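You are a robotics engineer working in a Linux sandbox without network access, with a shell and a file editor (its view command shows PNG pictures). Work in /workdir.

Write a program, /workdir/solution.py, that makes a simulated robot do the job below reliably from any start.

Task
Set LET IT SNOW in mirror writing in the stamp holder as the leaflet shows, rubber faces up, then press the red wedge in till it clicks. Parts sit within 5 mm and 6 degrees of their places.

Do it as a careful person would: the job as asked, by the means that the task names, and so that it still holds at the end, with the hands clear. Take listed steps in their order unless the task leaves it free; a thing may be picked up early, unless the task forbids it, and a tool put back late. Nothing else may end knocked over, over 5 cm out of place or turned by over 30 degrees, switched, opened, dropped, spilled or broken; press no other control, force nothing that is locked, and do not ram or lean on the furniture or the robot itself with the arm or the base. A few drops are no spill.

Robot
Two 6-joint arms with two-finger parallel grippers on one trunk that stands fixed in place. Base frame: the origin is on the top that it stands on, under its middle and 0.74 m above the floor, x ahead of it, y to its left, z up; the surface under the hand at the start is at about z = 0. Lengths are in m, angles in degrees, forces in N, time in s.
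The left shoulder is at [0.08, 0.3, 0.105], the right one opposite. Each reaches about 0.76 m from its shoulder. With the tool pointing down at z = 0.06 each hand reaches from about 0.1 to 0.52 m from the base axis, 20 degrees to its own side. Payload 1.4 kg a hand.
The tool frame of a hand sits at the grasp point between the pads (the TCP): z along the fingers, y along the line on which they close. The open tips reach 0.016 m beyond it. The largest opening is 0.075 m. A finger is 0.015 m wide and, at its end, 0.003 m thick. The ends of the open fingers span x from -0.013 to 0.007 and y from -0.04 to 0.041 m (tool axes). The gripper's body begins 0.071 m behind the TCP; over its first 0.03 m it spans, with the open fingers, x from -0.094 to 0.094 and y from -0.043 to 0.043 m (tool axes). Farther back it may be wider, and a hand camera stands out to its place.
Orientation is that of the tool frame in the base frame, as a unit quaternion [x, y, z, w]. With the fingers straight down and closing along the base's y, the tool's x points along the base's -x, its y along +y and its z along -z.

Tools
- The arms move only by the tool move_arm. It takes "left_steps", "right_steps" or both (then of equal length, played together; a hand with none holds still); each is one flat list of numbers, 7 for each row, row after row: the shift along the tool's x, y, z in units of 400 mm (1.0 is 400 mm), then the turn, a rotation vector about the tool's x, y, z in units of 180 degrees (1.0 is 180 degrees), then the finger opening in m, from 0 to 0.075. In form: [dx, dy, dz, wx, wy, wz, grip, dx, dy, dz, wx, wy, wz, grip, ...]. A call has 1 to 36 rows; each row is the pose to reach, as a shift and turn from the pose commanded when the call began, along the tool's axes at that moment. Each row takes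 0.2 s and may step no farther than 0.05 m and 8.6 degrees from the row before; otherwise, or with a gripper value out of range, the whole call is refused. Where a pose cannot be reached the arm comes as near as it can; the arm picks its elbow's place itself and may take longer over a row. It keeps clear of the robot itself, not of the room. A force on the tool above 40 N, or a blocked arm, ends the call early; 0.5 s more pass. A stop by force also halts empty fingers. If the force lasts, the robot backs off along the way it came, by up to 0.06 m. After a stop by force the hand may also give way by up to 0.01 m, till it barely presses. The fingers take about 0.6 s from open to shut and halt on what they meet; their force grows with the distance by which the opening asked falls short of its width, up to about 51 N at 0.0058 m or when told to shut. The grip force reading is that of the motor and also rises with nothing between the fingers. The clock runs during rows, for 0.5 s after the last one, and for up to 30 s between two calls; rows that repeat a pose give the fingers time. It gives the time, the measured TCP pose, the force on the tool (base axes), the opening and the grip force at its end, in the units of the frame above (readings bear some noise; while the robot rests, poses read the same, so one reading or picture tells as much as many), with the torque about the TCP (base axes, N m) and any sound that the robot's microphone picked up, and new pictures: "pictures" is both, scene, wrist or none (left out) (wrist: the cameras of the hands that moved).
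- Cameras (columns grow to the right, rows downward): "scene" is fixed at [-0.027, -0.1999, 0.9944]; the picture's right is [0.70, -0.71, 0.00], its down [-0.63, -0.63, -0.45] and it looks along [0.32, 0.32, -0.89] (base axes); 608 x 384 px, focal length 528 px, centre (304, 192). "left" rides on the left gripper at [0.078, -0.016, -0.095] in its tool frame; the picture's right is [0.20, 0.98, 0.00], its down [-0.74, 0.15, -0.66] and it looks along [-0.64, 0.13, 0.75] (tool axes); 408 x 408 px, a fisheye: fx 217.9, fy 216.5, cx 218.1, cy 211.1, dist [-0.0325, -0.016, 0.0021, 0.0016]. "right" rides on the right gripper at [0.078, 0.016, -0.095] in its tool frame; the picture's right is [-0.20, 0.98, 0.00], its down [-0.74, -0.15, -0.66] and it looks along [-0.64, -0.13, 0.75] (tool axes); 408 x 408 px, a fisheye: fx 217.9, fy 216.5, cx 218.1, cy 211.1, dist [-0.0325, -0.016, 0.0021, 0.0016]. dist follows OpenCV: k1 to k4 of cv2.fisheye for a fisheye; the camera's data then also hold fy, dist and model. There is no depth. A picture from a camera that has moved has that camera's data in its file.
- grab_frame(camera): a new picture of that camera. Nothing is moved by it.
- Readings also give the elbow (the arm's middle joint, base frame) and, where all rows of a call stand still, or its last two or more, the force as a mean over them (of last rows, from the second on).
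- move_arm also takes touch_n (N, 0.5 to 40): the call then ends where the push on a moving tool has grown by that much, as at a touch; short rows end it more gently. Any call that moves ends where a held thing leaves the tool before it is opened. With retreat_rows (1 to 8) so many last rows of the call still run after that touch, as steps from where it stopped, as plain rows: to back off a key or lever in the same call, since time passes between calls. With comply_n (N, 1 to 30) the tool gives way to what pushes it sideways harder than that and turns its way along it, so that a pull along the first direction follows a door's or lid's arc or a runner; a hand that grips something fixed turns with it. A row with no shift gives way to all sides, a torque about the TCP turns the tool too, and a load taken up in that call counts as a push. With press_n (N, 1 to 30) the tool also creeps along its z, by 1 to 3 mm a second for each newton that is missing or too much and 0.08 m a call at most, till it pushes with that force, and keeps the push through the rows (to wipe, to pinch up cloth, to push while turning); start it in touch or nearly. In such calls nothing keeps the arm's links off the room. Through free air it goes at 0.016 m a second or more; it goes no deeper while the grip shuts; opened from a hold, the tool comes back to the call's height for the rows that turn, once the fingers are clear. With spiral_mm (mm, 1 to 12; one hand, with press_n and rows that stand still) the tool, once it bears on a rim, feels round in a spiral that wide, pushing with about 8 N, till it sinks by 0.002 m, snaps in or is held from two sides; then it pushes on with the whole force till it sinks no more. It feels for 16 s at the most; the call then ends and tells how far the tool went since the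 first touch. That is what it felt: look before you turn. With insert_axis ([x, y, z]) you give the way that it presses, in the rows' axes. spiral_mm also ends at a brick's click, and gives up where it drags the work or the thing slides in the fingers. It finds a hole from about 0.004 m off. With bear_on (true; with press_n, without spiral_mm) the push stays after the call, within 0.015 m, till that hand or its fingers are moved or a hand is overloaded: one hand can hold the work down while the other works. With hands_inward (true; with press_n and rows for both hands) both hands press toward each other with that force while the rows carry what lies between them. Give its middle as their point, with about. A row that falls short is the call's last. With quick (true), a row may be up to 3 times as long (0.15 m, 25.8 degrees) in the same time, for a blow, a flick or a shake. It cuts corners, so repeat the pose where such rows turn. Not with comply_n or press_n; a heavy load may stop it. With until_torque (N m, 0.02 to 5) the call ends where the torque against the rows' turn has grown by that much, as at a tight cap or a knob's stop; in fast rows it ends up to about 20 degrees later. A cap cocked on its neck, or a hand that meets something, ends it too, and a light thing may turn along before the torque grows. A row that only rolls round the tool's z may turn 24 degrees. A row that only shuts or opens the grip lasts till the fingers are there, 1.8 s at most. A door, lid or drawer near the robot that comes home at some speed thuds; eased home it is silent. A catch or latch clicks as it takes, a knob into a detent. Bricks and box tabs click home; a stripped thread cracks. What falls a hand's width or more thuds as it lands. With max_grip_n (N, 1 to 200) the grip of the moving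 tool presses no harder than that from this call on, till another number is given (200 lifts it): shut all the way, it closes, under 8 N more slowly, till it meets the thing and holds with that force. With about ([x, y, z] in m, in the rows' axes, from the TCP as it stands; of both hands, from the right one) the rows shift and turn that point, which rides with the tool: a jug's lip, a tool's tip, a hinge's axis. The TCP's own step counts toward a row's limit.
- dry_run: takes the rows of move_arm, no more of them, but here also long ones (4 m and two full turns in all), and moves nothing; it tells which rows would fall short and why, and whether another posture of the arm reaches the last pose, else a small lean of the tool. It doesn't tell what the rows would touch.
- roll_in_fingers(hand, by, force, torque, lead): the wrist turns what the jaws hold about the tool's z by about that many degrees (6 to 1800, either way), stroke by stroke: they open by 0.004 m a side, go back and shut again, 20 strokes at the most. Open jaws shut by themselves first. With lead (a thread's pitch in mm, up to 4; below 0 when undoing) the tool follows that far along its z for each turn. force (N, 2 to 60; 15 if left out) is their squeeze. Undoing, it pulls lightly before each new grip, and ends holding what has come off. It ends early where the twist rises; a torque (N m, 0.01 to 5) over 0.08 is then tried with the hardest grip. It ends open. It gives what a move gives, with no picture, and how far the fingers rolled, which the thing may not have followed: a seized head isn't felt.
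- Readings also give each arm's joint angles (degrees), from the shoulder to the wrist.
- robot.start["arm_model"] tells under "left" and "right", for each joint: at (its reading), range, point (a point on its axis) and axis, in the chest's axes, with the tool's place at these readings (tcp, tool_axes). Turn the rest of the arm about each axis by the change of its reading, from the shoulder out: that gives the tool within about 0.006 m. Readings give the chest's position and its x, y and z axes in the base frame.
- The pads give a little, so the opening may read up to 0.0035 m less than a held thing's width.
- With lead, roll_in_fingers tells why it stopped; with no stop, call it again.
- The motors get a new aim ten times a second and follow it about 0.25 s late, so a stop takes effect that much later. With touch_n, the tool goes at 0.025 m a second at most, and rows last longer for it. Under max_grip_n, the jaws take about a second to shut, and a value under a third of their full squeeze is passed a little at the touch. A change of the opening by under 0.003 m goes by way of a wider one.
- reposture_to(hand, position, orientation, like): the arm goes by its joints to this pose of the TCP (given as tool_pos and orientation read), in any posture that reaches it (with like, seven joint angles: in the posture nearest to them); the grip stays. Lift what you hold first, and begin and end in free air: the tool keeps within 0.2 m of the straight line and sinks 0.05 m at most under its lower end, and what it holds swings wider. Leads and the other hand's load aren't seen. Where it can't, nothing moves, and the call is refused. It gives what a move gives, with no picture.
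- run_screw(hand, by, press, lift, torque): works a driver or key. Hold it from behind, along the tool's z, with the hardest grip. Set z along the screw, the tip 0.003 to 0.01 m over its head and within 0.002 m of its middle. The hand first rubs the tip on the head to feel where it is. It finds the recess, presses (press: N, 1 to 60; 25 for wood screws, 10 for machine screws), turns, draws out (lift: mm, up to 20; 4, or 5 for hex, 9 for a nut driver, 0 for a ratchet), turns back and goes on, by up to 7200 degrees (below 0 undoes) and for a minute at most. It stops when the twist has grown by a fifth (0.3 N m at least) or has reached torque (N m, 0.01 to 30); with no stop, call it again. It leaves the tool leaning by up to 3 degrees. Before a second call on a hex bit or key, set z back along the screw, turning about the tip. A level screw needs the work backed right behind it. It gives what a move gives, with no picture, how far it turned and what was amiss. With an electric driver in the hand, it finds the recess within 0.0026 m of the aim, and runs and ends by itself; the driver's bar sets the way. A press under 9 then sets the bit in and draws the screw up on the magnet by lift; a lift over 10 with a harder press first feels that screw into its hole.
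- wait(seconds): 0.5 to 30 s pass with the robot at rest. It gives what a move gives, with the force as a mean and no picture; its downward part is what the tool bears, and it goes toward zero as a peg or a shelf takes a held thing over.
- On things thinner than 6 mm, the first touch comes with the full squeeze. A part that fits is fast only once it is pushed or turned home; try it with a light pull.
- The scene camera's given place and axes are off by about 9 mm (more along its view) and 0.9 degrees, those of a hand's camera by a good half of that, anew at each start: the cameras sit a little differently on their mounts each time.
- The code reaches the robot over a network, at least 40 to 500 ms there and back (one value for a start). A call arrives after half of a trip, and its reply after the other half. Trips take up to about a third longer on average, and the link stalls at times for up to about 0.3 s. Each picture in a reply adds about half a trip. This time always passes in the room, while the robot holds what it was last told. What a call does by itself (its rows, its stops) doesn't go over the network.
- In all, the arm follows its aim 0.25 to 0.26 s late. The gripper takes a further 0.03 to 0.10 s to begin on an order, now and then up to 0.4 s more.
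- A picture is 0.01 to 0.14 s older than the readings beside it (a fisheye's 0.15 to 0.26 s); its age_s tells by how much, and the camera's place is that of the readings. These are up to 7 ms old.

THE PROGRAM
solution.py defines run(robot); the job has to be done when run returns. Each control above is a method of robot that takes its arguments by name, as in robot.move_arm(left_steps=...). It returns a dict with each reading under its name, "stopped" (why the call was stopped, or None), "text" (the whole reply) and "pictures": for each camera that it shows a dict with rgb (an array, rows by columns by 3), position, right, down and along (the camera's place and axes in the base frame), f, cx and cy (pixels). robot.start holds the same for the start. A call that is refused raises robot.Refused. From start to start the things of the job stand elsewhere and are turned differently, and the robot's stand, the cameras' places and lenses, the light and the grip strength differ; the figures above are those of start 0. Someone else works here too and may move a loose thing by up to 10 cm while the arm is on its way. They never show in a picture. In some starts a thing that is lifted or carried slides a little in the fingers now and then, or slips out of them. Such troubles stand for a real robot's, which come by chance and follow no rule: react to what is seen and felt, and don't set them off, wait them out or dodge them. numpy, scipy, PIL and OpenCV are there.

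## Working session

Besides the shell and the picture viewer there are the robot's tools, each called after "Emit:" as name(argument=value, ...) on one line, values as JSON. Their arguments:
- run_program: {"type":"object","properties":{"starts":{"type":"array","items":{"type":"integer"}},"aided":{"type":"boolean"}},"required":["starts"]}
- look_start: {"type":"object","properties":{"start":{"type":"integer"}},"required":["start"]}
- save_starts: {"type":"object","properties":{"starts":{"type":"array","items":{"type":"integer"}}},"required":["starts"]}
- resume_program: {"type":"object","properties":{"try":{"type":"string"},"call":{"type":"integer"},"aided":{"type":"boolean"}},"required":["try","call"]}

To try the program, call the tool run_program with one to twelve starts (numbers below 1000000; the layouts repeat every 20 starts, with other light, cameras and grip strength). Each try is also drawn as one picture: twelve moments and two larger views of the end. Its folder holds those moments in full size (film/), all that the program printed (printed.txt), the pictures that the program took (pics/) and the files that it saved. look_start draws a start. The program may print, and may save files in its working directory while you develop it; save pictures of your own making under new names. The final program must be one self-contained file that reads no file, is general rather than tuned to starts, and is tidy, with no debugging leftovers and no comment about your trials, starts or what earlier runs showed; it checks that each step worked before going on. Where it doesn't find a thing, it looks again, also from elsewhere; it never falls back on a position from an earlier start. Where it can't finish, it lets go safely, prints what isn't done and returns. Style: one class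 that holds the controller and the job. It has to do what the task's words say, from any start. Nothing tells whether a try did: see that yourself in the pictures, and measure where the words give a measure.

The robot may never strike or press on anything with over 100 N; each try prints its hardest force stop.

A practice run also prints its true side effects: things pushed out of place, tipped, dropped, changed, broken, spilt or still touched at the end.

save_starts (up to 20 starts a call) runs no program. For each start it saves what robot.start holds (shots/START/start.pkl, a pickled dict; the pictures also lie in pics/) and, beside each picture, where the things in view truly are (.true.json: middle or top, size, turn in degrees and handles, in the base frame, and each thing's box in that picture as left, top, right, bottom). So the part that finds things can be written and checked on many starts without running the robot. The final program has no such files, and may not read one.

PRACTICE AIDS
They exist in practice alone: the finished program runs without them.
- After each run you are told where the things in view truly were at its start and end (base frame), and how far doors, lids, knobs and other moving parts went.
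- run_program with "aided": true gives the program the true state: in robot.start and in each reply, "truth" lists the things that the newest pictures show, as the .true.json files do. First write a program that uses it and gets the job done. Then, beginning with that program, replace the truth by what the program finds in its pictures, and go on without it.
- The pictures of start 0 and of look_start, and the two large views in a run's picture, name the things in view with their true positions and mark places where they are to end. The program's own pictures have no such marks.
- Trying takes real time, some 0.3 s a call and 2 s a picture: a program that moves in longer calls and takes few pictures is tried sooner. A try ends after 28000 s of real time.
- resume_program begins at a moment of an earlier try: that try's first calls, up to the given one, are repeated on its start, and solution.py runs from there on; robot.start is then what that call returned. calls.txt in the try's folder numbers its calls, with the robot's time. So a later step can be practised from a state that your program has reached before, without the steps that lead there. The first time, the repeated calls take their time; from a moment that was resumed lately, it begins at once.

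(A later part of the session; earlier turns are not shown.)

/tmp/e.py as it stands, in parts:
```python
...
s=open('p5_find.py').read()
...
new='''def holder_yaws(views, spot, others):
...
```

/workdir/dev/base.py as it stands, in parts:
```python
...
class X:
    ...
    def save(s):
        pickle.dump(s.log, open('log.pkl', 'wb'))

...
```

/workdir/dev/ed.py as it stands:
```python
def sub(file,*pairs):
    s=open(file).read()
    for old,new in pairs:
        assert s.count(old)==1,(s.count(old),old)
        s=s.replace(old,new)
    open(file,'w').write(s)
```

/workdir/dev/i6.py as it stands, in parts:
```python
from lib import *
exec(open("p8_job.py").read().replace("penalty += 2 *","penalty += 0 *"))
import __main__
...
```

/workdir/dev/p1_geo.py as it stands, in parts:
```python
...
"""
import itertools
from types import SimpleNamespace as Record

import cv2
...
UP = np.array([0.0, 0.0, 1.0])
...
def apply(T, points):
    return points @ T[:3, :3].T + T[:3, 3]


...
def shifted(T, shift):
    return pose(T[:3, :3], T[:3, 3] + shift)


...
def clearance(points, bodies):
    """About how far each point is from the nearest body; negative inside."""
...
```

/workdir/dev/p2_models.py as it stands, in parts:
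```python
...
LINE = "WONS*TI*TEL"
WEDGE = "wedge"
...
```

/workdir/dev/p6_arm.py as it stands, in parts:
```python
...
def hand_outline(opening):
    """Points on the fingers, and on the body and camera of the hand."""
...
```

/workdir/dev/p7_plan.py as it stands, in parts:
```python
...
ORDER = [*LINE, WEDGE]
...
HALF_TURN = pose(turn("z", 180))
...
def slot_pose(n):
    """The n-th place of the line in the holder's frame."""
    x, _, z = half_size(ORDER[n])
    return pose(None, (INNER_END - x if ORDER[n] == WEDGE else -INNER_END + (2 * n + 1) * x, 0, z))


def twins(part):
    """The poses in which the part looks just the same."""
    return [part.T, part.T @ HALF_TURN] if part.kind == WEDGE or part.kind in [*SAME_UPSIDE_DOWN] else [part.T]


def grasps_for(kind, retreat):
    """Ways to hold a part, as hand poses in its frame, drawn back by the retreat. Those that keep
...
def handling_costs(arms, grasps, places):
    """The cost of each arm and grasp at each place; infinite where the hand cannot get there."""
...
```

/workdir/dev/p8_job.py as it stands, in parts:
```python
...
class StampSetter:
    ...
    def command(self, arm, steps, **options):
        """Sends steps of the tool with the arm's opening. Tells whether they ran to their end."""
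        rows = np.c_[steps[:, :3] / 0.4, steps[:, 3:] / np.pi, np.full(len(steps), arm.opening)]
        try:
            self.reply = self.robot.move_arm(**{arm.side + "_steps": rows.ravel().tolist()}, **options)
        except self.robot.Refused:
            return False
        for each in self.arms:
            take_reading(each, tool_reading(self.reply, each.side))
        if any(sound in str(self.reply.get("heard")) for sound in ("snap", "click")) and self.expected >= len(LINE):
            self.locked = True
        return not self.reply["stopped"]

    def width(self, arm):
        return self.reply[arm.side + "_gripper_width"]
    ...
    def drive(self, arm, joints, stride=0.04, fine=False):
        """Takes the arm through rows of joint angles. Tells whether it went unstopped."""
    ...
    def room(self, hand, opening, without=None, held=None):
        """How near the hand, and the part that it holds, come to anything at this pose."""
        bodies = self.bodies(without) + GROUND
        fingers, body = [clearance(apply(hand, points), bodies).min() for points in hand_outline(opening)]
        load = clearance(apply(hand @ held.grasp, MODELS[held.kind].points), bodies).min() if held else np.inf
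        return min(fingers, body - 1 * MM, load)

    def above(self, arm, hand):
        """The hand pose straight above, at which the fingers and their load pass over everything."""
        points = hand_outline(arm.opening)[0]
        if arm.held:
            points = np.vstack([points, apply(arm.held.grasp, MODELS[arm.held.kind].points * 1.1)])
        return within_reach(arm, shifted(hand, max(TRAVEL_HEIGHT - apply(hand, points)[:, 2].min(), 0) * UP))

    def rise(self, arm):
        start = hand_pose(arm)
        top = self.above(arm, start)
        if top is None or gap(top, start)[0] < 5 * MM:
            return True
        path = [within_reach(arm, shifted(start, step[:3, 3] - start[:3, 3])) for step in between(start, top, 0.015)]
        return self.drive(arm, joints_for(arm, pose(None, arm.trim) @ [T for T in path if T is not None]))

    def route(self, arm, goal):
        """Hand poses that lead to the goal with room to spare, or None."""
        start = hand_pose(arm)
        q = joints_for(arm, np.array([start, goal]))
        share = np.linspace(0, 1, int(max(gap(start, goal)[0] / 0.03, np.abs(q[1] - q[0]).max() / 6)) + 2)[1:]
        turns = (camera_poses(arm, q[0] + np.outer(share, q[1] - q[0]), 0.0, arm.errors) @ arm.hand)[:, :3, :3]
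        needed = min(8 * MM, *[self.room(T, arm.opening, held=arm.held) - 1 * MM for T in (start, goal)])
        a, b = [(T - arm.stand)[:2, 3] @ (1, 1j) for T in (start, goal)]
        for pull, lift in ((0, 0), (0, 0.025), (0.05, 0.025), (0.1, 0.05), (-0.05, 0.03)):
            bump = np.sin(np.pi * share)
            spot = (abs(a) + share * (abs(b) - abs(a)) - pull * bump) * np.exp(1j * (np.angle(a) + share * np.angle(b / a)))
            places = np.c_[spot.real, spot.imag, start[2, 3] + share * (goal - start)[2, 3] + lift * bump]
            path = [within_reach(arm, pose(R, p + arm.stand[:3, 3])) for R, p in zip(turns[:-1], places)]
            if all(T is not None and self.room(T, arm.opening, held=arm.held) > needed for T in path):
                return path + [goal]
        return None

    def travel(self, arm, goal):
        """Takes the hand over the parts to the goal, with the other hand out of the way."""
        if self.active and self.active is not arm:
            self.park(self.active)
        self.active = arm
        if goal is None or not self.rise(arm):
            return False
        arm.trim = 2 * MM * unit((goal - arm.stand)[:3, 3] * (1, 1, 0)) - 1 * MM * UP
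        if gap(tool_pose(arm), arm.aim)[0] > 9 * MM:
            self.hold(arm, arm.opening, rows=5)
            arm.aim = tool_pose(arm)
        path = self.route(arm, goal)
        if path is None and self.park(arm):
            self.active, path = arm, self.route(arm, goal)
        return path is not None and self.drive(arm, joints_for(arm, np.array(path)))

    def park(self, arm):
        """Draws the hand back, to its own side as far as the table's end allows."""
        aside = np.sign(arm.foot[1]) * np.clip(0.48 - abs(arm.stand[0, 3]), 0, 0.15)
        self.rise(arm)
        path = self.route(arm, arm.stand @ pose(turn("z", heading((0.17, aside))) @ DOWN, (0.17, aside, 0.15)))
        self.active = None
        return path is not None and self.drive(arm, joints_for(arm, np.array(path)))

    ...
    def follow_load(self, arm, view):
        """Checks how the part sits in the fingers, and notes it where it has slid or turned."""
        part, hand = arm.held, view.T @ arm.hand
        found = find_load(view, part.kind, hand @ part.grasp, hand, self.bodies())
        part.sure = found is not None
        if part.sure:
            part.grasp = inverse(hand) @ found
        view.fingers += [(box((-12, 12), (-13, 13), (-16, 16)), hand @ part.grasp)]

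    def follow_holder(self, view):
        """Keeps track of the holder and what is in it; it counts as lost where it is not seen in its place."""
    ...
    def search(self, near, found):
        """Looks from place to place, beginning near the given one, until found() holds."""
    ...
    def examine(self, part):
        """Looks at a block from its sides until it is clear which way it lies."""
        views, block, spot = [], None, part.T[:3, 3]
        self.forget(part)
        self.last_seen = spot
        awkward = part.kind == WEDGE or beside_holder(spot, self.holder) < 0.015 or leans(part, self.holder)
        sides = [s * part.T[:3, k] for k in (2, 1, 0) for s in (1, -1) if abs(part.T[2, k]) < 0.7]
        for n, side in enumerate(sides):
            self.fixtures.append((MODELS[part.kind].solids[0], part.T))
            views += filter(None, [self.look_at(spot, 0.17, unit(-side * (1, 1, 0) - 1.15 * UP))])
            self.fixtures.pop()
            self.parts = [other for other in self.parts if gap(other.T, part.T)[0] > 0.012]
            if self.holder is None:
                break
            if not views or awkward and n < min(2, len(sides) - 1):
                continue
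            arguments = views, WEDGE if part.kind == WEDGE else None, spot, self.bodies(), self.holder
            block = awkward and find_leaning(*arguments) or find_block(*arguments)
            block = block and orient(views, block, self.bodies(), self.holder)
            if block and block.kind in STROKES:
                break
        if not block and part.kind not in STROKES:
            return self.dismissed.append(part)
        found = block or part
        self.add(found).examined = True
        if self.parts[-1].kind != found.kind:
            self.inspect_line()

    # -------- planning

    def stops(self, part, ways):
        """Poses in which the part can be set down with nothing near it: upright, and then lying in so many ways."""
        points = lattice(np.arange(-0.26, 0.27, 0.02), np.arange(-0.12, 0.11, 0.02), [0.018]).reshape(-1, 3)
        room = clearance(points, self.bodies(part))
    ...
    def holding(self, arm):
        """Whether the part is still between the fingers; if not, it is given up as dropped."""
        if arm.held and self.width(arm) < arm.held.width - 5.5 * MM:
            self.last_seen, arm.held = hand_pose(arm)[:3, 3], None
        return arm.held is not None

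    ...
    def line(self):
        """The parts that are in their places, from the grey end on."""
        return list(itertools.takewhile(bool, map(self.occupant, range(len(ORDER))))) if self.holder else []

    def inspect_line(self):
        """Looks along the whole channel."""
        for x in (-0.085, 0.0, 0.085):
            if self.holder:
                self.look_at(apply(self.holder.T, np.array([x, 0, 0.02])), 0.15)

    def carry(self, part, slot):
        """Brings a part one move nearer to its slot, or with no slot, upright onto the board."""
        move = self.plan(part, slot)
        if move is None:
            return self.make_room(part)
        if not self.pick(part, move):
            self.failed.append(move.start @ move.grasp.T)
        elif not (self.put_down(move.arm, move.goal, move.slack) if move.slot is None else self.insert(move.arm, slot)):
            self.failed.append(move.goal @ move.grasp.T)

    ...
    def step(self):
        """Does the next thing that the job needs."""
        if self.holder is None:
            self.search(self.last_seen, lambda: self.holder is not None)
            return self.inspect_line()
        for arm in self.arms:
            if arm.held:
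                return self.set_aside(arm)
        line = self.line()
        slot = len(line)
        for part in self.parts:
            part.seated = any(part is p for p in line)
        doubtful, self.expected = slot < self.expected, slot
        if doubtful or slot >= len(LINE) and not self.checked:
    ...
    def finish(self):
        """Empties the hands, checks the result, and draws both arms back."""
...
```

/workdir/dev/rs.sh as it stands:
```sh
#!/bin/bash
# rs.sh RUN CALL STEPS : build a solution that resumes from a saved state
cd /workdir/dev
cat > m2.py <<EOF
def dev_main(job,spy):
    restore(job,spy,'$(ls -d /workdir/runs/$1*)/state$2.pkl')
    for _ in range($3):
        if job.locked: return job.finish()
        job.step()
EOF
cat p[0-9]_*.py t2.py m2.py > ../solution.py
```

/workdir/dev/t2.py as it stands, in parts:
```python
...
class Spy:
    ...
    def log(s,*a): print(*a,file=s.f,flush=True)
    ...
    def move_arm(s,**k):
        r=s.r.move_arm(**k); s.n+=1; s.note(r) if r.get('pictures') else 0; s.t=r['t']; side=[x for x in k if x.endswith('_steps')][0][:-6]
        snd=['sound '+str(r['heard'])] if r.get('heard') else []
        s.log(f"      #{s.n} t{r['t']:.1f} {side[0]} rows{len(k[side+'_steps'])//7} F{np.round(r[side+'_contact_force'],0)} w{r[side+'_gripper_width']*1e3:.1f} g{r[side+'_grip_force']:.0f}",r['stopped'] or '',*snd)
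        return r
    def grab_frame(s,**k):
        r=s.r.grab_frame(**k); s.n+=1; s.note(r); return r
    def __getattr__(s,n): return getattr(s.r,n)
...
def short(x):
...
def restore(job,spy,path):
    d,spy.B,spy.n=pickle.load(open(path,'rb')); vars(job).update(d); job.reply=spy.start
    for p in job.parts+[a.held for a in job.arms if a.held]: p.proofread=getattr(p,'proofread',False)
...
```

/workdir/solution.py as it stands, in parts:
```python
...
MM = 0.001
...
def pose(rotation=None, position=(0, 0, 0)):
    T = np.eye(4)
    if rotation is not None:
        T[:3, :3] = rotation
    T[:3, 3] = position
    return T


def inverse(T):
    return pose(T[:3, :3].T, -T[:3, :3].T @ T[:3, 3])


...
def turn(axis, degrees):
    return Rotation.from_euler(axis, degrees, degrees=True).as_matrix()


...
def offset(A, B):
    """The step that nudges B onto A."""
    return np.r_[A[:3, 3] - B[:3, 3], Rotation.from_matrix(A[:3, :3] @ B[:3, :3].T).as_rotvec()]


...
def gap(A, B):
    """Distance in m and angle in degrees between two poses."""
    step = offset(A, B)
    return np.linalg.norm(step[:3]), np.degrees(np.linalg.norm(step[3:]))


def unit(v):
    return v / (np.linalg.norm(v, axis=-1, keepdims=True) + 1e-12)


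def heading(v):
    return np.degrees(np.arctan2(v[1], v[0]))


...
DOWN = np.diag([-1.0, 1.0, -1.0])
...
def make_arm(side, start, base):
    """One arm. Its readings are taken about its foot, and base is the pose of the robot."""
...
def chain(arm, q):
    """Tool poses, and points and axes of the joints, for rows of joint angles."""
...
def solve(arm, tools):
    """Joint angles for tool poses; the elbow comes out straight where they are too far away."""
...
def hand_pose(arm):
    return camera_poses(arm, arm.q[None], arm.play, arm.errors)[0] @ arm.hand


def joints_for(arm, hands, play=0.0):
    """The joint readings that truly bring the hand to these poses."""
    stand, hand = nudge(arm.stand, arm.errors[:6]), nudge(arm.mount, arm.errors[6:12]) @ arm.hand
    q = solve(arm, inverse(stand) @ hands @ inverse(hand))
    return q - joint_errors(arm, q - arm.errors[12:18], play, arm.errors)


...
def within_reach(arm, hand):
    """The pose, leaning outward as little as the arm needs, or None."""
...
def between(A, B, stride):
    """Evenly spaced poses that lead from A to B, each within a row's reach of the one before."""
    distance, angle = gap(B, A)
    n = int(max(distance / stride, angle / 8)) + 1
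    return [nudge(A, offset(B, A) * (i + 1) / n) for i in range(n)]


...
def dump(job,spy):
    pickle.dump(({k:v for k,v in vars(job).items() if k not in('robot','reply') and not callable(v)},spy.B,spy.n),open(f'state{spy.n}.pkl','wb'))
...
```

```bash
cd /workdir/dev; head -20 p1_geo.py; cp p8_job.py p8_040.bak; cat > e4.py <<'EOF'
from ed import sub
sub('p8_job.py',
('''        if any(sound in str(self.reply.get("heard")) for sound in ("snap", "click")) and self.expected >= len(LINE):
            self.locked = True
''','''        for sound in re.findall("snap|click|pop", str(self.reply.get("heard"))):
            self.locked = sound != "pop" and self.expected >= len(LINE)
'''))
sub('p1_geo.py',('import itertools\n','import itertools\nimport re\n'))
sub('t2.py',("""r['stopped'] or '',*snd)
""","""r['stopped'] or '',*snd)
        if re.search('short|itself|reach',r['text']): s.log('        TEXT',' | '.join(l for l in r['text'].split('\\n') if re.search('short|itself|reach',l))[:600], [k_ for k_ in r if not k_.startswith(('left_','right_'))])
"""))
EOF
PYTHONPATH=. python3 e4.py; ./rs.sh 040_start5100 382 5
```

```text
"""Sets LET IT SNOW in mirror writing in the stamp holder and locks the line with the red wedge.

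The hand cameras are located on the printed grid of the board, which also calibrates the arms.
Every part is measured by fitting its model to the pictures, before and after each step.
"""
import itertools
from types import SimpleNamespace as Record

import cv2
import numpy as np
from scipy.spatial import ConvexHull
from scipy.spatial.transform import Rotation

MM = 0.001
UP = np.array([0.0, 0.0, 1.0])


# ---------------------------------------------------------------- geometry

def pose(rotation=None, position=(0, 0, 0)):
```

Emit:
resume_program(try="040_start5100", call=382, aided=true)

```text
start 5100: the program ran to its end; ended at 984 s after 43 calls; force stops 0; side effects: none; picture: runs/041_start5100/film.png
truly, at the start (base frame, m): stamp holder middle [0.161, 0.08, 0.019], turned 105.0 degrees; letter w stamp middle [0.402, 0.404, 0.024], turned 139.0 degrees; letter o stamp middle [0.243, 0.35, 0.024], turned 114.0 degrees; letter n stamp middle [0.453, -0.127, 0.024], turned 84.0 degrees; letter s stamp middle [0.428, 0.187, 0.024], turned 48.0 degrees; snowflake stamp middle [0.433, 0.136, 0.024], turned 119.0 degrees; letter t stamp middle [0.365, -0.109, 0.024], turned -121.0 degrees; letter i stamp middle [0.461, -0.065, 0.024], turned -53.0 degrees; snowflake stamp middle [0.338, 0.392, 0.024], turned -103.0 degrees; letter t stamp middle [0.3, -0.001, 0.024], turned -124.0 degrees; letter e stamp middle [0.274, 0.068, 0.024], turned 100.0 degrees; letter l stamp middle [0.291, 0.286, 0.024], turned -57.0 degrees; locking wedge middle [0.331, 0.065, 0.025], turned 146.0 degrees; letter h stamp middle [0.407, 0.352, 0.024], turned -89.0 degrees; letter a stamp middle [0.341, 0.14, 0.024], turned -89.0 degrees; blue project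 board middle [0.316, 0.14, 0.009], turned -89.0 degrees
truly, at the end (base frame, m): stamp holder middle [0.16, 0.08, 0.019], turned 105.0 degrees; letter w stamp middle [0.186, -0.026, 0.038], turned 105.0 degrees; letter o stamp middle [0.181, -0.007, 0.037], turned 105.0 degrees; letter n stamp middle [0.176, 0.013, 0.037], turned 105.0 degrees; letter s stamp middle [0.171, 0.032, 0.036], turned -75.0 degrees; snowflake stamp middle [0.166, 0.051, 0.035], turned 105.0 degrees; letter t stamp middle [0.146, 0.129, 0.032], turned 105.0 degrees; letter i stamp middle [0.156, 0.09, 0.034], turned -75.0 degrees; snowflake stamp middle [0.151, 0.109, 0.033], turned 105.0 degrees; letter t stamp middle [0.161, 0.071, 0.035], turned 105.0 degrees; letter e stamp middle [0.141, 0.148, 0.032], turned 105.0 degrees; letter l stamp middle [0.136, 0.168, 0.031], turned 105.0 degrees; locking wedge middle [0.131, 0.188, 0.031], turned 103.0 degrees; letter h stamp middle [0.407, 0.351, 0.024], turned -89.0 degrees; letter a stamp middle [0.341, 0.14, 0.024], turned -89.0 degrees; blue project board middle [0.316, 0.14, 0.009], turned -89.0 degrees
Done: the line is set and the wedge has clicked.
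t 984.2 calls 425 pics 99 cpu 5
```

```bash
cd /workdir/dev; sed -n '/let_go/,$p' ../runs/041_start5100/log.txt | grep -v "TRUE\|observe\|<look\|^ *glide\|surprise" | sed 's/  */ /g' | cut -c1-420 | head -90
```

```text
 let_go left 0.005
 #403 t946.8 l rows2 F[-0. -1. 0.] w33.9 g0 sound pop
 #404 t947.6 l rows3 F[ 0. -0. -1.] w33.9 g0 
 TEXT left hand out of reach, approached as far as the arm can: row 1 (row 1: the arm would meet the robot's body; short by 0.006 m and 0.0 degrees) ['stopped', 'text', 't', 'left hand out of reach, approached as far as the arm can', "left joints allow a turn about the tool's z of", 'chest position', 'chest axes', 'truth', 'pictures']
 #405 t948.9 l rows3 F[-0. -0. -2.] w33.9 g0 
 known HAWONS*TI*TELw | L e[ 1. 0.6 -0.4] 0.8 tilt7 ; wedge e[-0.5 0.7 -0.1] 3.7 tilt7
 <let_go None 0.2s 
 <insert True 1.1s 
<step None 1.9s 
step
 lock wedge@[ -51.7 -183.5 30.9]/-164/up0.99
 press wedge@[ -51.7 -183.5 30.9]/-164/up0.99
 travel left [ -50.9 -181.1 85.7]
 #406 t950.0 l rows3 F[ 0. -1. 0.] w33.9 g0 
 TEXT left hand out of reach, approached as far as the arm can: row 1 (row 1: the arm would meet the robot's body; short by 0.021 m and 0.0 degrees) ['stopped', 'text', 't', 'left hand out of reach, approached as far as the arm can', "left joints allow a turn about the tool's z of", 'chest position', 'chest axes', 'truth', 'pictures']
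 #407 t951.6 l rows5 F[ 0. -1. -0.] w33.9 g0 
 #408 t956.3 l rows20 F[ 1. -1. -0.] w33.9 g0 
 <travel True 0.1s 
 #409 t957.5 l rows3 F[ 1. -1. 0.] w33.9 g0 
 known HAWONS*TI*TELw | S e[ 0.4 1.1 -0.8] 0.5 tilt7 ; * e[-0.1 1. -0.6] -0.4 tilt7 ; T e[ 0.5 0.8 -1.4] -0.2 tilt7 ; I e[ 0. 0.8 -1.1] 1.0 tilt7 ; * e[-0.4 0.8 -0.9] 0.6 tilt7 ; T e[ 0.1 0.9 -0.7] 1.0 tilt7 ; E e[-0. 0.8 -1.4] 1.3 tilt7 ; L e[ 0.2 1. -1.2] -1.4 tilt7 ; wedge e[-0.8 0.4 -1. ] 1.3 tilt7 ; holder e[-1.1 0.7 -0.6] -0.4 tilt7
 #410 t959.1 l rows2 F[ 0. 0. -0.] w0.0 g39 
 #411 t962.1 l rows12 F[-1. 1. -1.] w0.0 g40 
 <glide [-0. -0.2 -0.2] 0.0s miss 0.1 0.4 0.1 -0.5 0.3 0.0
 #412 t963.6 l rows4 F[ 0. -0. 0.] w0.0 g39 
 <glide [ 0. -0.2 -1.3] 0.0s miss 0.0 0.3 1.3 -0.4 0.2 0.1
 #413 t964.6 l rows2 F[ 3. 0. 12.] w0.0 g39 sound snap
 <glide [ 0.5 1.4 -3.9] 0.0s miss -0.4 -1.1 3.8 -0.7 0.4 0.1
 #414 t965.4 l rows1 F[ 7. 1. 21.] w0.0 g39 
 <glide [ 0.8 2.8 -5.8] 0.0s miss -0.7 -2.6 5.8 -1.0 0.4 0.2
 #415 t966.5 l rows2 F[-0. 1. -1.] w0.0 g40 
 <glide [-2.1 -2.3 1.8] 0.0s miss 2.0 2.3 -1.8 -0.1 -0.3 0.1
 #416 t967.3 l rows1 F[ 1. 0. -1.] w0.0 g39 
 <press None 0.5s 
 <lock None 0.5s 
<step None 0.5s 
finish
 inspect_line
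 look_at [ 138.5 -137.7 41.6] 0.15
 travel left [ 148.5 -102.6 86.8]
 #417 t968.7 l rows1 F[-1. 1. -0.] w75.0 g0 
 #418 t971.5 l rows10 F[-1. 1. 0.] w75.0 g0 
 <travel True 0.1s 
 #419 t972.8 l rows3 F[-1. 3. -1.] w75.0 g0 
 known HAWONS*TI*TELw | O e[-0.2 1.1 -0.3] -0.0 tilt7 ; N e[ 0.4 1.1 -1. ] -0.0 tilt7 ; S e[-0.1 0.8 -0.8] 0.9 tilt7 ; T e[ 0.2 0.4 -1.4] 0.1 tilt7 ; I e[-0.2 0.7 -1.1] 0.2 tilt7 ; * e[-0.6 0.5 -0.9] -0.5 tilt7 ; holder e[ 0.3 1.6 -0.6] -0.4 tilt7
 look_at [ 57.3 -157.7 38.3] 0.15
 travel left [ 74.1 -124.1 82.6]
 #420 t974.9 l rows5 F[ 0. -1. -1.] w75.0 g0 
 <travel True 0.0s 
 #421 t976.1 l rows3 F[ 0. -1. -0.] w75.0 g0 
 known HAWONS*TI*TELw | T e[ 0.7 0.5 -1.4] 0.7 tilt7 ; I e[ 0.4 0.5 -1.2] -2.7 tilt7 ; * e[-1.1 0.2 -1. ] -0.1 tilt7 ; E e[ 0.3 0.6 -1.5] -0.1 tilt7 ; L e[ 0.3 0.7 -1.2] -0.3 tilt7 ; holder e[-0.1 1.4 -0.6] -0.5 tilt7
 look_at [ -25.7 -177.8 35. ] 0.15
 travel left [-24.3 -96.8 93.5]
 #422 t978.0 l rows4 F[-1. -1. -0.] w75.0 g0 
 <travel True 0.0s 
 #423 t979.2 l rows3 F[ 0. -2. -1.] w75.0 g0 
 known HAWONS*TI*TELw | N e[ 1.6 1. -1. ] -0.9 tilt7 ; S e[ 1.1 0.8 -0.8] -1.3 tilt7 ; * e[ 0.7 0.9 -0.6] -0.4 tilt7 ; T e[ 1.3 0.5 -1.4] -1.2 tilt7 ; I e[ 0.7 0.6 -1.2] -0.2 tilt7 ; * e[ 0.4 0.5 -1. ] -1.5 tilt7 ; T e[ 1.1 0.7 -0.7] -0.9 tilt7 ; E e[ 0.8 0.5 -1.5] -2.4 tilt7 ; L e[ 0.9 0.4 -1.3] 0.1 tilt7 ; wedge e[-0.1 0.6 -1.1] 1.2 tilt7 ; holder e[-0.4 1.3 -0.6] -0.4 tilt7
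 <inspect_line None 1.4s 
 park left
 #424 t983.3 l rows15 F[-0. -1. -2.] w75.0 g0 
 <park True 0.1s 
 park right
 #425 t984.2 r rows1 F[1. 0. 1.] w75.0 g0 
 <park True 0.0s 
<finish None 1.4s 
```

```bash
cd /workdir/dev; cat > m6.py <<'EOF'
import pickle
def run(robot):
    rng=np.random.default_rng(0); out=[]
    for side in ('left','right'):
        arm=make_arm(side,robot.start,pose()); sg=np.sign(arm.foot[1]); n=0
        while n<(700 if side=='left' else 150):
            p=np.array([rng.uniform(0.04,0.24),sg*rng.uniform(-0.1,0.42),rng.uniform(0.03,0.16)])-arm.foot
            R=turn('z',rng.uniform(0,360))@turn('y',rng.uniform(0,45))@turn('z',rng.uniform(0,360))@DOWN
            T=pose(R,p); q=solve(arm,T[None])
            if gap(chain(arm,q)[0][0],T)[0]>2*MM or np.minimum(q-arm.limits[:,0],arm.limits[:,1]-q).min()<4: continue
            qs=arm.q+np.outer(np.linspace(0,1,5)[1:],q[0]-arm.q); Ts=chain(arm,qs)[0]; Ts[-1]=T
            steps=np.array([offset(inverse(arm.aim)@U,pose()) for U in Ts])
            rows=np.c_[steps[:,:3]/0.4,steps[:,3:]/np.pi,np.full(len(steps),0.035)]
            try: r=robot.dry_run(**{side+'_steps':rows.ravel().tolist()})['text']
            except robot.Refused as e: r='REF '+str(e)
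            out.append((side,T,q[0],r)); n+=1
    pickle.dump((out,{k:v for k,v in robot.start.items() if k!='pictures'},[make_arm(s,robot.start,pose()) for s in('left','right')]),open('dry.pkl','wb'))
EOF
cat p[0-9]_*.py m6.py > ../solution.py
```

```text
(no output)
```

Emit:
run_program(starts=[0], aided=true)

```text
start 0: the program ran to its end; ended at 63 s after 850 calls; force stops 0; side effects: none; picture: runs/042_start0/film.png
truly, at the start (base frame, m): stamp holder middle [0.161, 0.08, 0.019], turned 105.0 degrees; letter w stamp middle [0.402, 0.404, 0.024], turned 139.0 degrees; letter o stamp middle [0.243, 0.35, 0.024], turned 114.0 degrees; letter n stamp middle [0.453, -0.127, 0.024], turned 84.0 degrees; letter s stamp middle [0.428, 0.187, 0.024], turned 48.0 degrees; snowflake stamp middle [0.433, 0.136, 0.024], turned 119.0 degrees; letter t stamp middle [0.365, -0.109, 0.024], turned -121.0 degrees; letter i stamp middle [0.461, -0.065, 0.024], turned -53.0 degrees; snowflake stamp middle [0.338, 0.392, 0.024], turned -103.0 degrees; letter t stamp middle [0.3, -0.001, 0.024], turned -124.0 degrees; letter e stamp middle [0.274, 0.068, 0.024], turned 100.0 degrees; letter l stamp middle [0.291, 0.286, 0.024], turned -57.0 degrees; locking wedge middle [0.331, 0.065, 0.025], turned 146.0 degrees; letter h stamp middle [0.407, 0.352, 0.024], turned -89.0 degrees; letter a stamp middle [0.341, 0.14, 0.024], turned -89.0 degrees; blue project board middle [0.316, 0.14, 0.009], turned -89.0 degrees
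truly, at the end (base frame, m): stamp holder middle [0.161, 0.08, 0.019], turned 105.0 degrees; letter w stamp middle [0.402, 0.404, 0.024], turned 139.0 degrees; letter o stamp middle [0.243, 0.35, 0.024], turned 114.0 degrees; letter n stamp middle [0.453, -0.127, 0.024], turned 84.0 degrees; letter s stamp middle [0.428, 0.187, 0.024], turned 48.0 degrees; snowflake stamp middle [0.433, 0.136, 0.024], turned 119.0 degrees; letter t stamp middle [0.365, -0.109, 0.024], turned -121.0 degrees; letter i stamp middle [0.461, -0.065, 0.024], turned -53.0 degrees; snowflake stamp middle [0.338, 0.392, 0.024], turned -103.0 degrees; letter t stamp middle [0.3, -0.001, 0.024], turned -124.0 degrees; letter e stamp middle [0.274, 0.068, 0.024], turned 100.0 degrees; letter l stamp middle [0.291, 0.286, 0.024], turned -57.0 degrees; locking wedge middle [0.331, 0.065, 0.025], turned 146.0 degrees; letter h stamp middle [0.407, 0.352, 0.024], turned -89.0 degrees; letter a stamp middle [0.341, 0.14, 0.024], turned -89.0 degrees; blue project board middle [0.316, 0.14, 0.009], turned -89.0 degrees
```

```bash
cd /workdir/dev; cat > k1.py <<'EOF'
exec(open('/dev/stdin').read()) if 0 else None
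import pickle,re,collections,glob
src=''.join(open(f).read() for f in sorted(glob.glob('p[0-9]_*.py'))); exec(src)
out,start,arms=pickle.load(open('../runs/042_start0/dry.pkl','rb'))
c=collections.Counter(re.sub(r'[-\d.]+','#',o[3])[:230] for o in out)
for k,v in c.most_common(8): print(v,repr(k))
print(repr([o[3] for o in out if 'body' in o[3]][0][:700]))
EOF
python3 k1.py
```

```text
603 'every row is in reach'
95 "left hand would fall short: row # (row #: the arm would meet the robot's body; short by # m and # degrees; no clear posture reaches the last pose from here; it does with the tool turned by [#, #, #] degrees about the base axes)"
73 "left hand would fall short: row # (row #: the arm would meet the robot's body; short by # m and # degrees; no clear posture reaches the last pose from here)"
20 "right hand would fall short: row # (row #: the arm would meet the robot's body; short by # m and # degrees; no clear posture reaches the last pose from here)"
18 "right hand would fall short: row # (row #: the arm would meet the robot's body; short by # m and # degrees; no clear posture reaches the last pose from here; it does with the tool turned by [#, #, #] degrees about the base axes)"
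13 'left hand would fall short: row # (row #: joint # at its end (# is at the shoulder); short by # m and # degrees; another posture of the arm reaches the last pose)'
12 "left hand would fall short: row #, # (row #: the arm would meet the robot's body; short by # m and # degrees; no clear posture reaches the last pose from here)"
7 'left hand would fall short: row # (row #: joint # at its end (# is at the shoulder); short by # m and # degrees; no clear posture reaches the last pose from here; it does with the tool turned by [#, #, #] degrees about the base ax'
"left hand would fall short: row 4 (row 4: the arm would meet the robot's body; short by 0.007 m and 2.0 degrees; no clear posture reaches the last pose from here; it does with the tool turned by [-3.0, 14.0, -5.0] degrees about the base axes)"
```

```bash
cd /workdir/dev; cat > k2.py <<'EOF'
exec(open('k1.py').read().split('c=coll')[0])
A={a.side:a for a in arms}
D=[]
for side,T,q,t in out:
    if 'joint' in t: continue
    m=re.search(r"short: row ([\d, ]+) \(row \d+: .*?short by ([\d.]+) m",t)
    if m and m.group(1).strip()!='4': continue
    a=A[side]; _,pts,ax=chain(a,q[None]); W=shifted(T,a.foot); sg=np.sign(a.foot[1])
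    D.append(Record(side=side,T=W,q=q,bad=bool(m),short=float(m.group(2)) if m else 0,pts=pts[0]+a.foot,sg=sg))
print(len(D),sum(d.bad for d in D))
if __name__=='__main__':
  from PIL import Image,ImageDraw
  im=Image.new('RGB',(1500,900),'white'); dr=ImageDraw.Draw(im)
  for k,(name,f) in enumerate([('tcp',lambda d:d.T[:3,3]),('z-.09',lambda d:apply(d.T,np.array([0,0,-.09]))),('wrist',lambda d:apply(d.T,A[d.side].wrist))]):
    for d in D:
        p=f(d)*(1,d.sg,1); c='red' if d.bad else 'green'
        u,v=k*500+130+p[1]*700, 420-(p[0]+0.1)*900; dr.ellipse((u-2,v-2,u+2,v+2),fill=c)
        u,v=k*500+130+p[0]*900, 880-p[2]*1100; dr.ellipse((u-2,v-2,u+2,v+2),fill=c)
    dr.text((k*500+5,5),name,fill='black')
    for x in (0,.08): dr.line((k*500,420-(x+.1)*900,k*500+490,420-(x+.1)*900),fill='grey')
    for y in (0,.3): dr.line((k*500+130+y*700,0,k*500+130+y*700,430),fill='grey')
  im.save('/tmp/k2.png'); print(A['left'].wrist)
EOF
python3 k2.py
```

```text
811 208
[-4.40666147e-02  6.06391026e-05 -1.66294319e-01]
```

View /tmp/k2.png

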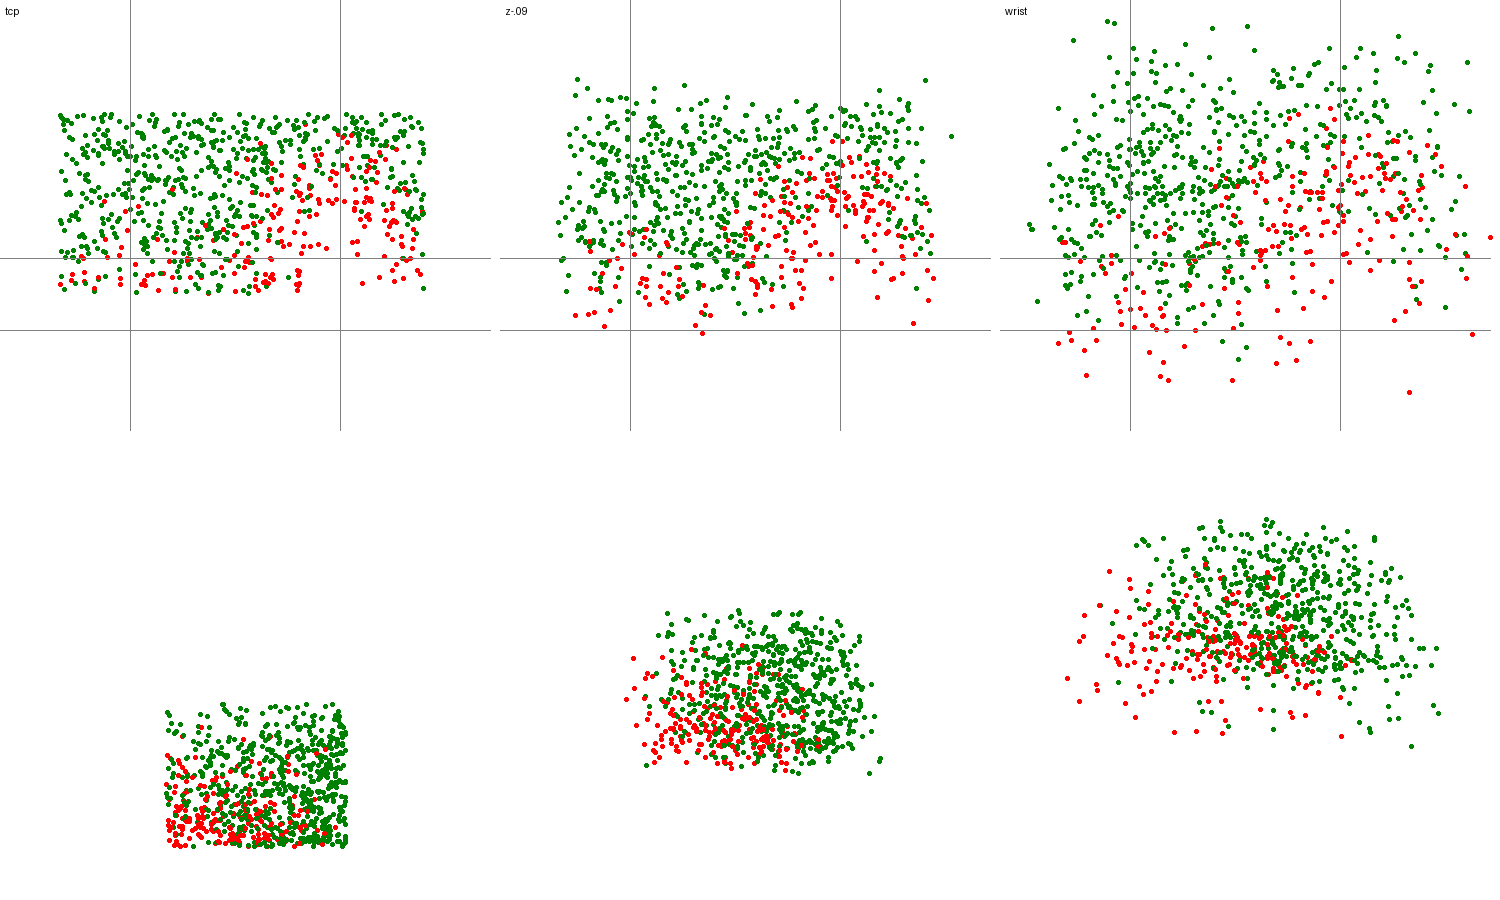

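```bash
cd /workdir/dev; cat > k3.py <<'EOF'
__name__='x'; exec(open('k2.py').read())
from scipy.optimize import minimize
T=np.array([d.T for d in D]); sg=np.array([d.sg for d in D]); bad=np.array([d.bad for d in D]); short=np.array([d.short for d in D])
def margin(p,K,parts=False):
    S=p[:4*K].reshape(K,4); h,x0,z0,rb,hb,xt,rt=p[4*K:]
    c=np.einsum('nij,kj->nki',T[:,:3,:3],S[:,:3])+T[:,None,:3,3]; x,y,z=c[...,0],c[...,1]*sg[:,None],c[...,2]
    foot=np.sqrt((x-.08)**2+(y-.3)**2+np.maximum(z-h,0)**2)-.05
    beam=np.sqrt((x-x0)**2+np.maximum(y-hb,0)**2+(z-z0)**2)-rb
    pole=np.hypot(x-xt,y)-rt
    m=np.stack([foot,beam,pole],-1)-S[:,3][None,:,None]
    return m if parts else m.reshape(len(T),-1).min(1)
for K,S0 in ((3,[0,0,-.03,.03, 0.06,0,-.1,.04, -.06,0,-.09,.04]),(5,[0,0,-.02,.03, 0.07,0,-.1,.03, -.06,0,-.09,.04, 0,0,-.09,.05,-.02,0,-.16,.04])):
  best=None
  for trial in range(5):
    rng=np.random.default_rng(trial)
    p0=np.r_[S0,.1,0,.07,.04,.3,0,.04]; p1=p0+rng.normal(0,.01,len(p0))*(trial>0)
    for s in (.008,.004,.002):
        f=lambda u:np.logaddexp(0,np.where(bad,1,-1)*margin(u/100,K)/s).sum()+((u/100-p0)**2).sum()/.05**2*.5
        r=minimize(f,p1*100,method='L-BFGS-B',options=dict(maxfun=6000)); p1=r.x/100
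    if best is None or r.fun<best[0]: best=(r.fun,p1)
  p=best[1]; m=margin(p,K); print(K,round(best[0],1),'wrong',((m<0)!=bad).sum(),'missed>3mm',(bad&(m>.003)).sum(),'false<-3mm',(~bad&(m<-.003)).sum())
  print((p[:4*K].reshape(K,4)*1e3).round(),(p[4*K:]*1e3).round())
  P=margin(p,K,True); print(np.array([[((P[:,k,j]<0)&bad).sum() for j in range(3)] for k in range(K)]))
EOF
timeout 550 python3 k3.py
```

```text
811 208
3 284.4 wrong 70 missed>3mm 24 false<-3mm 24
[[ -1.  -9.   7.  33.]
 [ 85.  -9. -95.  23.]
 [-38.  -2. -76.  72.]] [103.  61.  39. -11. 302. -13.  13.]
[[54 29  0]
 [42  0  4]
 [98  3 24]]
5 277.1 wrong 55 missed>3mm 20 false<-3mm 19
[[ -17.   -5.  -13.   44.]
 [  86.  -12.  -83.   21.]
 [ -48.  -10.  -78.   69.]
 [  -4.   63.  -66.   14.]
 [ -21.   -1. -165.   28.]] [ 97.  18.   2.  40. 300. -19.  12.]
[[68 34  2]
 [43  0  5]
 [79  9 20]
 [45  0  1]
 [ 0  0  3]]
```

```bash
cd /workdir/dev; cat > k4.py <<'EOF'
__name__='x'; exec(open('k2.py').read())
from scipy.optimize import minimize, differential_evolution
T=np.array([d.T for d in D]); sg=np.array([d.sg for d in D]); bad=np.array([d.bad for d in D]); short=np.array([d.short for d in D])
def bx(c,lo,hi): return np.linalg.norm(np.maximum(np.maximum(np.array(lo)-c,c-np.array(hi)),0),axis=-1)
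for op in (.035,.075):
    f,b=hand_outline(op); P=np.vstack([f[::3],b]); 
    c=np.einsum('nij,kj->nki',T[:,:3,:3],P)+T[:,None,:3,3]; c[...,1]*=sg[:,None]
    foot=bx(c,(.035,.255,0),(.125,.345,.13)).min(1); plate=bx(c,(.04,.196,0),(.12,.404,.008)).min(1); pole=bx(c,(-.035,-.035,0),(.035,.035,.5)).min(1); base=bx(c,(-.055,-.055,0),(.055,.055,.045)).min(1)
    m=np.min([foot,plate,pole,base],0)
    print(op,'bins',[(a,int((bad&(m>=a/1e3)&(m<(a+6)/1e3)).sum()),int((~bad&(m>=a/1e3)&(m<(a+6)/1e3)).sum())) for a in range(0,78,6)])
odd=[i for i in range(len(D)) if bad[i] and m[i]>.03]
for i in odd[:22]: print((T[i,:3,3]*(1,sg[i],1)*1e3).round(),'z',T[i,:3,2].round(2),'x',T[i,:3,0].round(2),short[i],D[i].q.round(),(np.array([foot[i],plate[i],pole[i],base[i]])*1e3).round())
EOF
timeout 550 python3 k4.py
```

```text
811 208
0.035 bins [(0, 171, 107), (6, 9, 28), (12, 14, 34), (18, 8, 38), (24, 2, 42), (30, 2, 43), (36, 1, 30), (42, 1, 44), (48, 0, 25), (54, 0, 33), (60, 0, 22), (66, 0, 22), (72, 0, 31)]
0.075 bins [(0, 177, 125), (6, 13, 36), (12, 8, 39), (18, 4, 41), (24, 4, 32), (30, 1, 43), (36, 0, 35), (42, 1, 42), (48, 0, 33), (54, 0, 24), (60, 0, 18), (66, 0, 23), (72, 0, 18)]
[ 83. 149.  66.] z [-0.03  0.03 -1.  ] x [ 0.98  0.19 -0.03] 0.005 [ 95. -23. 136.  68.  88. -74.] [50. 44. 44. 56.]
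[175. 353. 113.] z [ 0.36  0.08 -0.93] x [-0.85  0.44 -0.29] 0.006 [-43. -37. 132.  72.  72. -16.] [ 31.  89. 257. 269.]
```

```bash
cd /workdir/dev; cat > k5.py <<'EOF'
import pickle,glob
exec(''.join(open(f).read() for f in sorted(glob.glob('p[0-9]_*.py'))))
d,B,n=pickle.load(open('../runs/040_start5100/state270.pkl','rb'))
job=StampSetter.__new__(StampSetter); vars(job).update(d)
place=job.holder.T@slot_pose(11)
for tw in (pose(),HALF_TURN):
  for i,g in enumerate(grasps_for(WEDGE,0)):
    if not g.for_holder: continue
    c=handling_costs(job.arms,[g],(place@tw)[None])[:,0]
    if not np.isfinite(c).any(): continue
    h=place@tw@g.T
    cl=[min(clearance(apply(shifted(h,z*UP),p),job.fixtures[2:]).min() for p in hand_outline(.036)) for z in (0,.015,.04)]
    print(i,c.round(2),'z',h[:3,2].round(2),'x',h[:3,0].round(2),(np.array(cl)*1e3).round(),round(job.room(h,.036)*1e3,1))
  break
print([ (T[:3,3]*1e3).round().tolist()+T[:3,2].round(2).tolist() for T in pickle.load(open('../runs/040_start5100/state382.pkl','rb'))[0]['failed']])
print(job.arms[0].stand[:3,3])
EOF
python3 k5.py
```

```text
15 [ inf 1.26] z [-0.48 -0.02 -0.88] x [ 0.85  0.26 -0.46] [ 2. 11. 15.] 1.2
16 [ inf 1.13] z [-0.32  0.03 -0.95] x [ 0.92  0.26 -0.3 ] [-8.  1.  8.] -9.2
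87 [1.32  inf] z [ 0.5   0.22 -0.84] x [-0.84 -0.15 -0.53] [-28. -28. -13.] -28.8
88 [1.21  inf] z [ 0.34  0.19 -0.92] x [-0.91 -0.18 -0.38] [-27. -18.   2.] -27.9
89 [1.18  inf] z [ 0.18  0.16 -0.97] x [-0.95 -0.21 -0.21] [-17.  -2.  13.] -18.3
90 [1.22  inf] z [ 0.01  0.12 -0.99] x [-0.97 -0.24 -0.04] [ 1. 16. 20.] 0.0
91 [1.29  inf] z [-0.16  0.07 -0.98] x [-0.96 -0.25  0.13] [14. 22. 22.] 5.3
92 [1.45  inf] z [-0.32  0.03 -0.95] x [-0.92 -0.26  0.3 ] [22. 22. 22.] 5.2
93 [1.76  inf] z [-0.48 -0.02 -0.88] x [-0.85 -0.26  0.46] [16. 16. 16.] 4.6
[[-61.0, -188.0, 49.0, -0.16, 0.07, -0.98], [-62.0, -188.0, 49.0, -0.15, 0.04, -0.99]]
[-0.13890367 -0.23957345  0.        ]
```

```bash
cd /workdir/dev; cat > e5.py <<'EOF'
from ed import sub
sub('p8_job.py',
('''        return not self.reply["stopped"]

''','''        return not self.reply["stopped"] and "out of reach" not in self.reply["text"]

'''),
('''    def rise(self, arm):
        start = hand_pose(arm)
        top = self.above(arm, start)
        if top is None or gap(top, start)[0] < 5 * MM:
            return True
        path = [within_reach(arm, shifted(start, step[:3, 3] - start[:3, 3])) for step in between(start, top, 0.015)]
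        return self.drive(arm, joints_for(arm, pose(None, arm.trim) @ [T for T in path if T is not None]))
''','''    def rise(self, arm):
        """Lifts the hand straight up or, where the robot's own body bars that way, a little away from it."""
        away = unit(unit((hand_pose(arm) - arm.stand)[:3, 3] * (1, 1, 0)) + arm.stand[:3, 0])
        for slant in (0, 0.3):
            start = hand_pose(arm)
            top = self.above(arm, start)
            if top is None or gap(top, start)[0] < 5 * MM:
                return True
            heights = [(step - start)[2, 3] for step in between(start, top, 0.015)]
            path = [within_reach(arm, shifted(start, height * (UP + slant * away))) for height in heights]
            if self.drive(arm, joints_for(arm, pose(None, arm.trim) @ [T for T in path if T is not None])):
                return True
        return not self.reply["stopped"]
'''),
('''(0.1, 0.05), (-0.05, 0.03)):''','''(0.1, 0.05), (-0.05, 0.03), (-0.1, 0.06)):'''),
('''        self.rise(arm)
        path = self.route(arm, arm.stand @ pose(turn("z", heading((0.17, aside))) @ DOWN, (0.17, aside, 0.15)))
        self.active = None
        return path is not None and self.drive(arm, joints_for(arm, np.array(path)))
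''','''        goal = arm.stand @ pose(turn("z", heading((0.17, aside))) @ DOWN, (0.17, aside, 0.15))
        self.active = None
        self.rise(arm)
        if self.go(arm, goal):
            return True
        ahead = within_reach(arm, shifted(hand_pose(arm), 0.06 * arm.stand[:3, 0] + 0.02 * UP))
        return ahead is not None and self.go(arm, ahead) and self.go(arm, goal)
'''),
('''    def travel(self, arm, goal):''','''    def go(self, arm, goal):
        path = self.route(arm, goal)
        return path is not None and self.drive(arm, joints_for(arm, np.array(path)))

    def travel(self, arm, goal):'''),
('''        path = self.route(arm, goal)
        if path is None and self.park(arm):
            self.active, path = arm, self.route(arm, goal)
        return path is not None and self.drive(arm, joints_for(arm, np.array(path)))
''','''        if self.go(arm, goal):
            return True
        parked, self.active = self.park(arm), arm
        return parked and self.go(arm, goal)
'''),
('''        if part.sure:
            part.grasp = inverse(hand) @ found
''','''        if part.sure:
            if np.dot(gap(found, hand @ part.grasp), (1 / (3 * MM), 1 / 10)) > 1:
                print("The", name_of(part), "has shifted in the fingers.")
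            part.grasp = inverse(hand) @ found
'''),
('''            self.last_seen, arm.held = hand_pose(arm)[:3, 3], None
''','''            print("The", name_of(arm.held), "has slipped out of the fingers.")
            self.last_seen, arm.held = hand_pose(arm)[:3, 3], None
'''),
('''        self.inspect_line()
        for arm in self.arms:
            self.park(arm)
''','''        self.inspect_line()
        for _ in range(2):
            if self.locked and len(self.line()) < len(ORDER):
                self.look_again()
        for arm in self.arms:
            self.park(arm)
'''),
('''    def carry(self, part, slot):''','''    def look_again(self):
        """Finds the holder anew if it is lost, and what is in it."""
        if self.holder is None:
            self.search(self.last_seen, lambda: self.holder is not None)
        self.inspect_line()

    def carry(self, part, slot):'''),
('''            self.search(self.last_seen, lambda: self.holder is not None)
            return self.inspect_line()
''','''            return self.look_again()
'''),
)
sub('p7_plan.py',('''def twins(part):''','''def name_of(part):
    return WEDGE if part.kind == WEDGE else f"stamp {part.kind or 'of unknown letter'}"


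def twins(part):'''))
EOF
PYTHONPATH=. python3 e5.py; grep -n "^WEDGE" p2_models.py; diff p8_040.bak p8_job.py | grep -c '^[<>]'; cat > m2.py <<'EOF'
def dev_main(job,spy):
    restore(job,spy,'/workdir/runs/040_start5100/state270.pkl')
    for _ in range(20):
        if job.locked: break
        job.step()
    job.park(job.arms[0]); job.finish()
EOF
cat p[0-9]_*.py t2.py m2.py > ../solution.py; python3 -m py_compile ../solution.py && echo ok
```

```text
29:WEDGE = "wedge"
62
ok
```

Emit:
resume_program(try="040_start5100", call=270, aided=true)

```text
start 5100: the program ran to its end; ended at 1024 s after 175 calls; force stops 0; side effects: none; picture: runs/043_start5100/film.png
truly, at the start (base frame, m): stamp holder middle [0.161, 0.08, 0.019], turned 105.0 degrees; letter w stamp middle [0.402, 0.404, 0.024], turned 139.0 degrees; letter o stamp middle [0.243, 0.35, 0.024], turned 114.0 degrees; letter n stamp middle [0.453, -0.127, 0.024], turned 84.0 degrees; letter s stamp middle [0.428, 0.187, 0.024], turned 48.0 degrees; snowflake stamp middle [0.433, 0.136, 0.024], turned 119.0 degrees; letter t stamp middle [0.365, -0.109, 0.024], turned -121.0 degrees; letter i stamp middle [0.461, -0.065, 0.024], turned -53.0 degrees; snowflake stamp middle [0.338, 0.392, 0.024], turned -103.0 degrees; letter t stamp middle [0.3, -0.001, 0.024], turned -124.0 degrees; letter e stamp middle [0.274, 0.068, 0.024], turned 100.0 degrees; letter l stamp middle [0.291, 0.286, 0.024], turned -57.0 degrees; locking wedge middle [0.331, 0.065, 0.025], turned 146.0 degrees; letter h stamp middle [0.407, 0.352, 0.024], turned -89.0 degrees; letter a stamp middle [0.341, 0.14, 0.024], turned -89.0 degrees; blue project board middle [0.316, 0.14, 0.009], turned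 -89.0 degrees
truly, at the end (base frame, m): stamp holder middle [0.16, 0.08, 0.019], turned 105.0 degrees; letter w stamp middle [0.186, -0.026, 0.038], turned 105.0 degrees; letter o stamp middle [0.181, -0.007, 0.037], turned 105.0 degrees; letter n stamp middle [0.176, 0.013, 0.037], turned 105.0 degrees; letter s stamp middle [0.171, 0.032, 0.036], turned -75.0 degrees; snowflake stamp middle [0.166, 0.051, 0.035], turned 105.0 degrees; letter t stamp middle [0.146, 0.129, 0.032], turned 104.0 degrees; letter i stamp middle [0.156, 0.09, 0.034], turned -75.0 degrees; snowflake stamp middle [0.151, 0.11, 0.033], turned 105.0 degrees; letter t stamp middle [0.161, 0.071, 0.035], turned 105.0 degrees; letter e stamp middle [0.141, 0.148, 0.032], turned 104.0 degrees; letter l stamp middle [0.136, 0.168, 0.031], turned 104.0 degrees; locking wedge middle [0.131, 0.189, 0.031], turned -76.0 degrees; letter h stamp middle [0.407, 0.352, 0.024], turned -89.0 degrees; letter a stamp middle [0.341, 0.14, 0.024], turned -89.0 degrees; blue project board middle [0.316, 0.14, 0.009], turned -89.0 degrees
Done: the line is set and the wedge has clicked.
t 1024.2 calls 445 pics 98 cpu 53
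```

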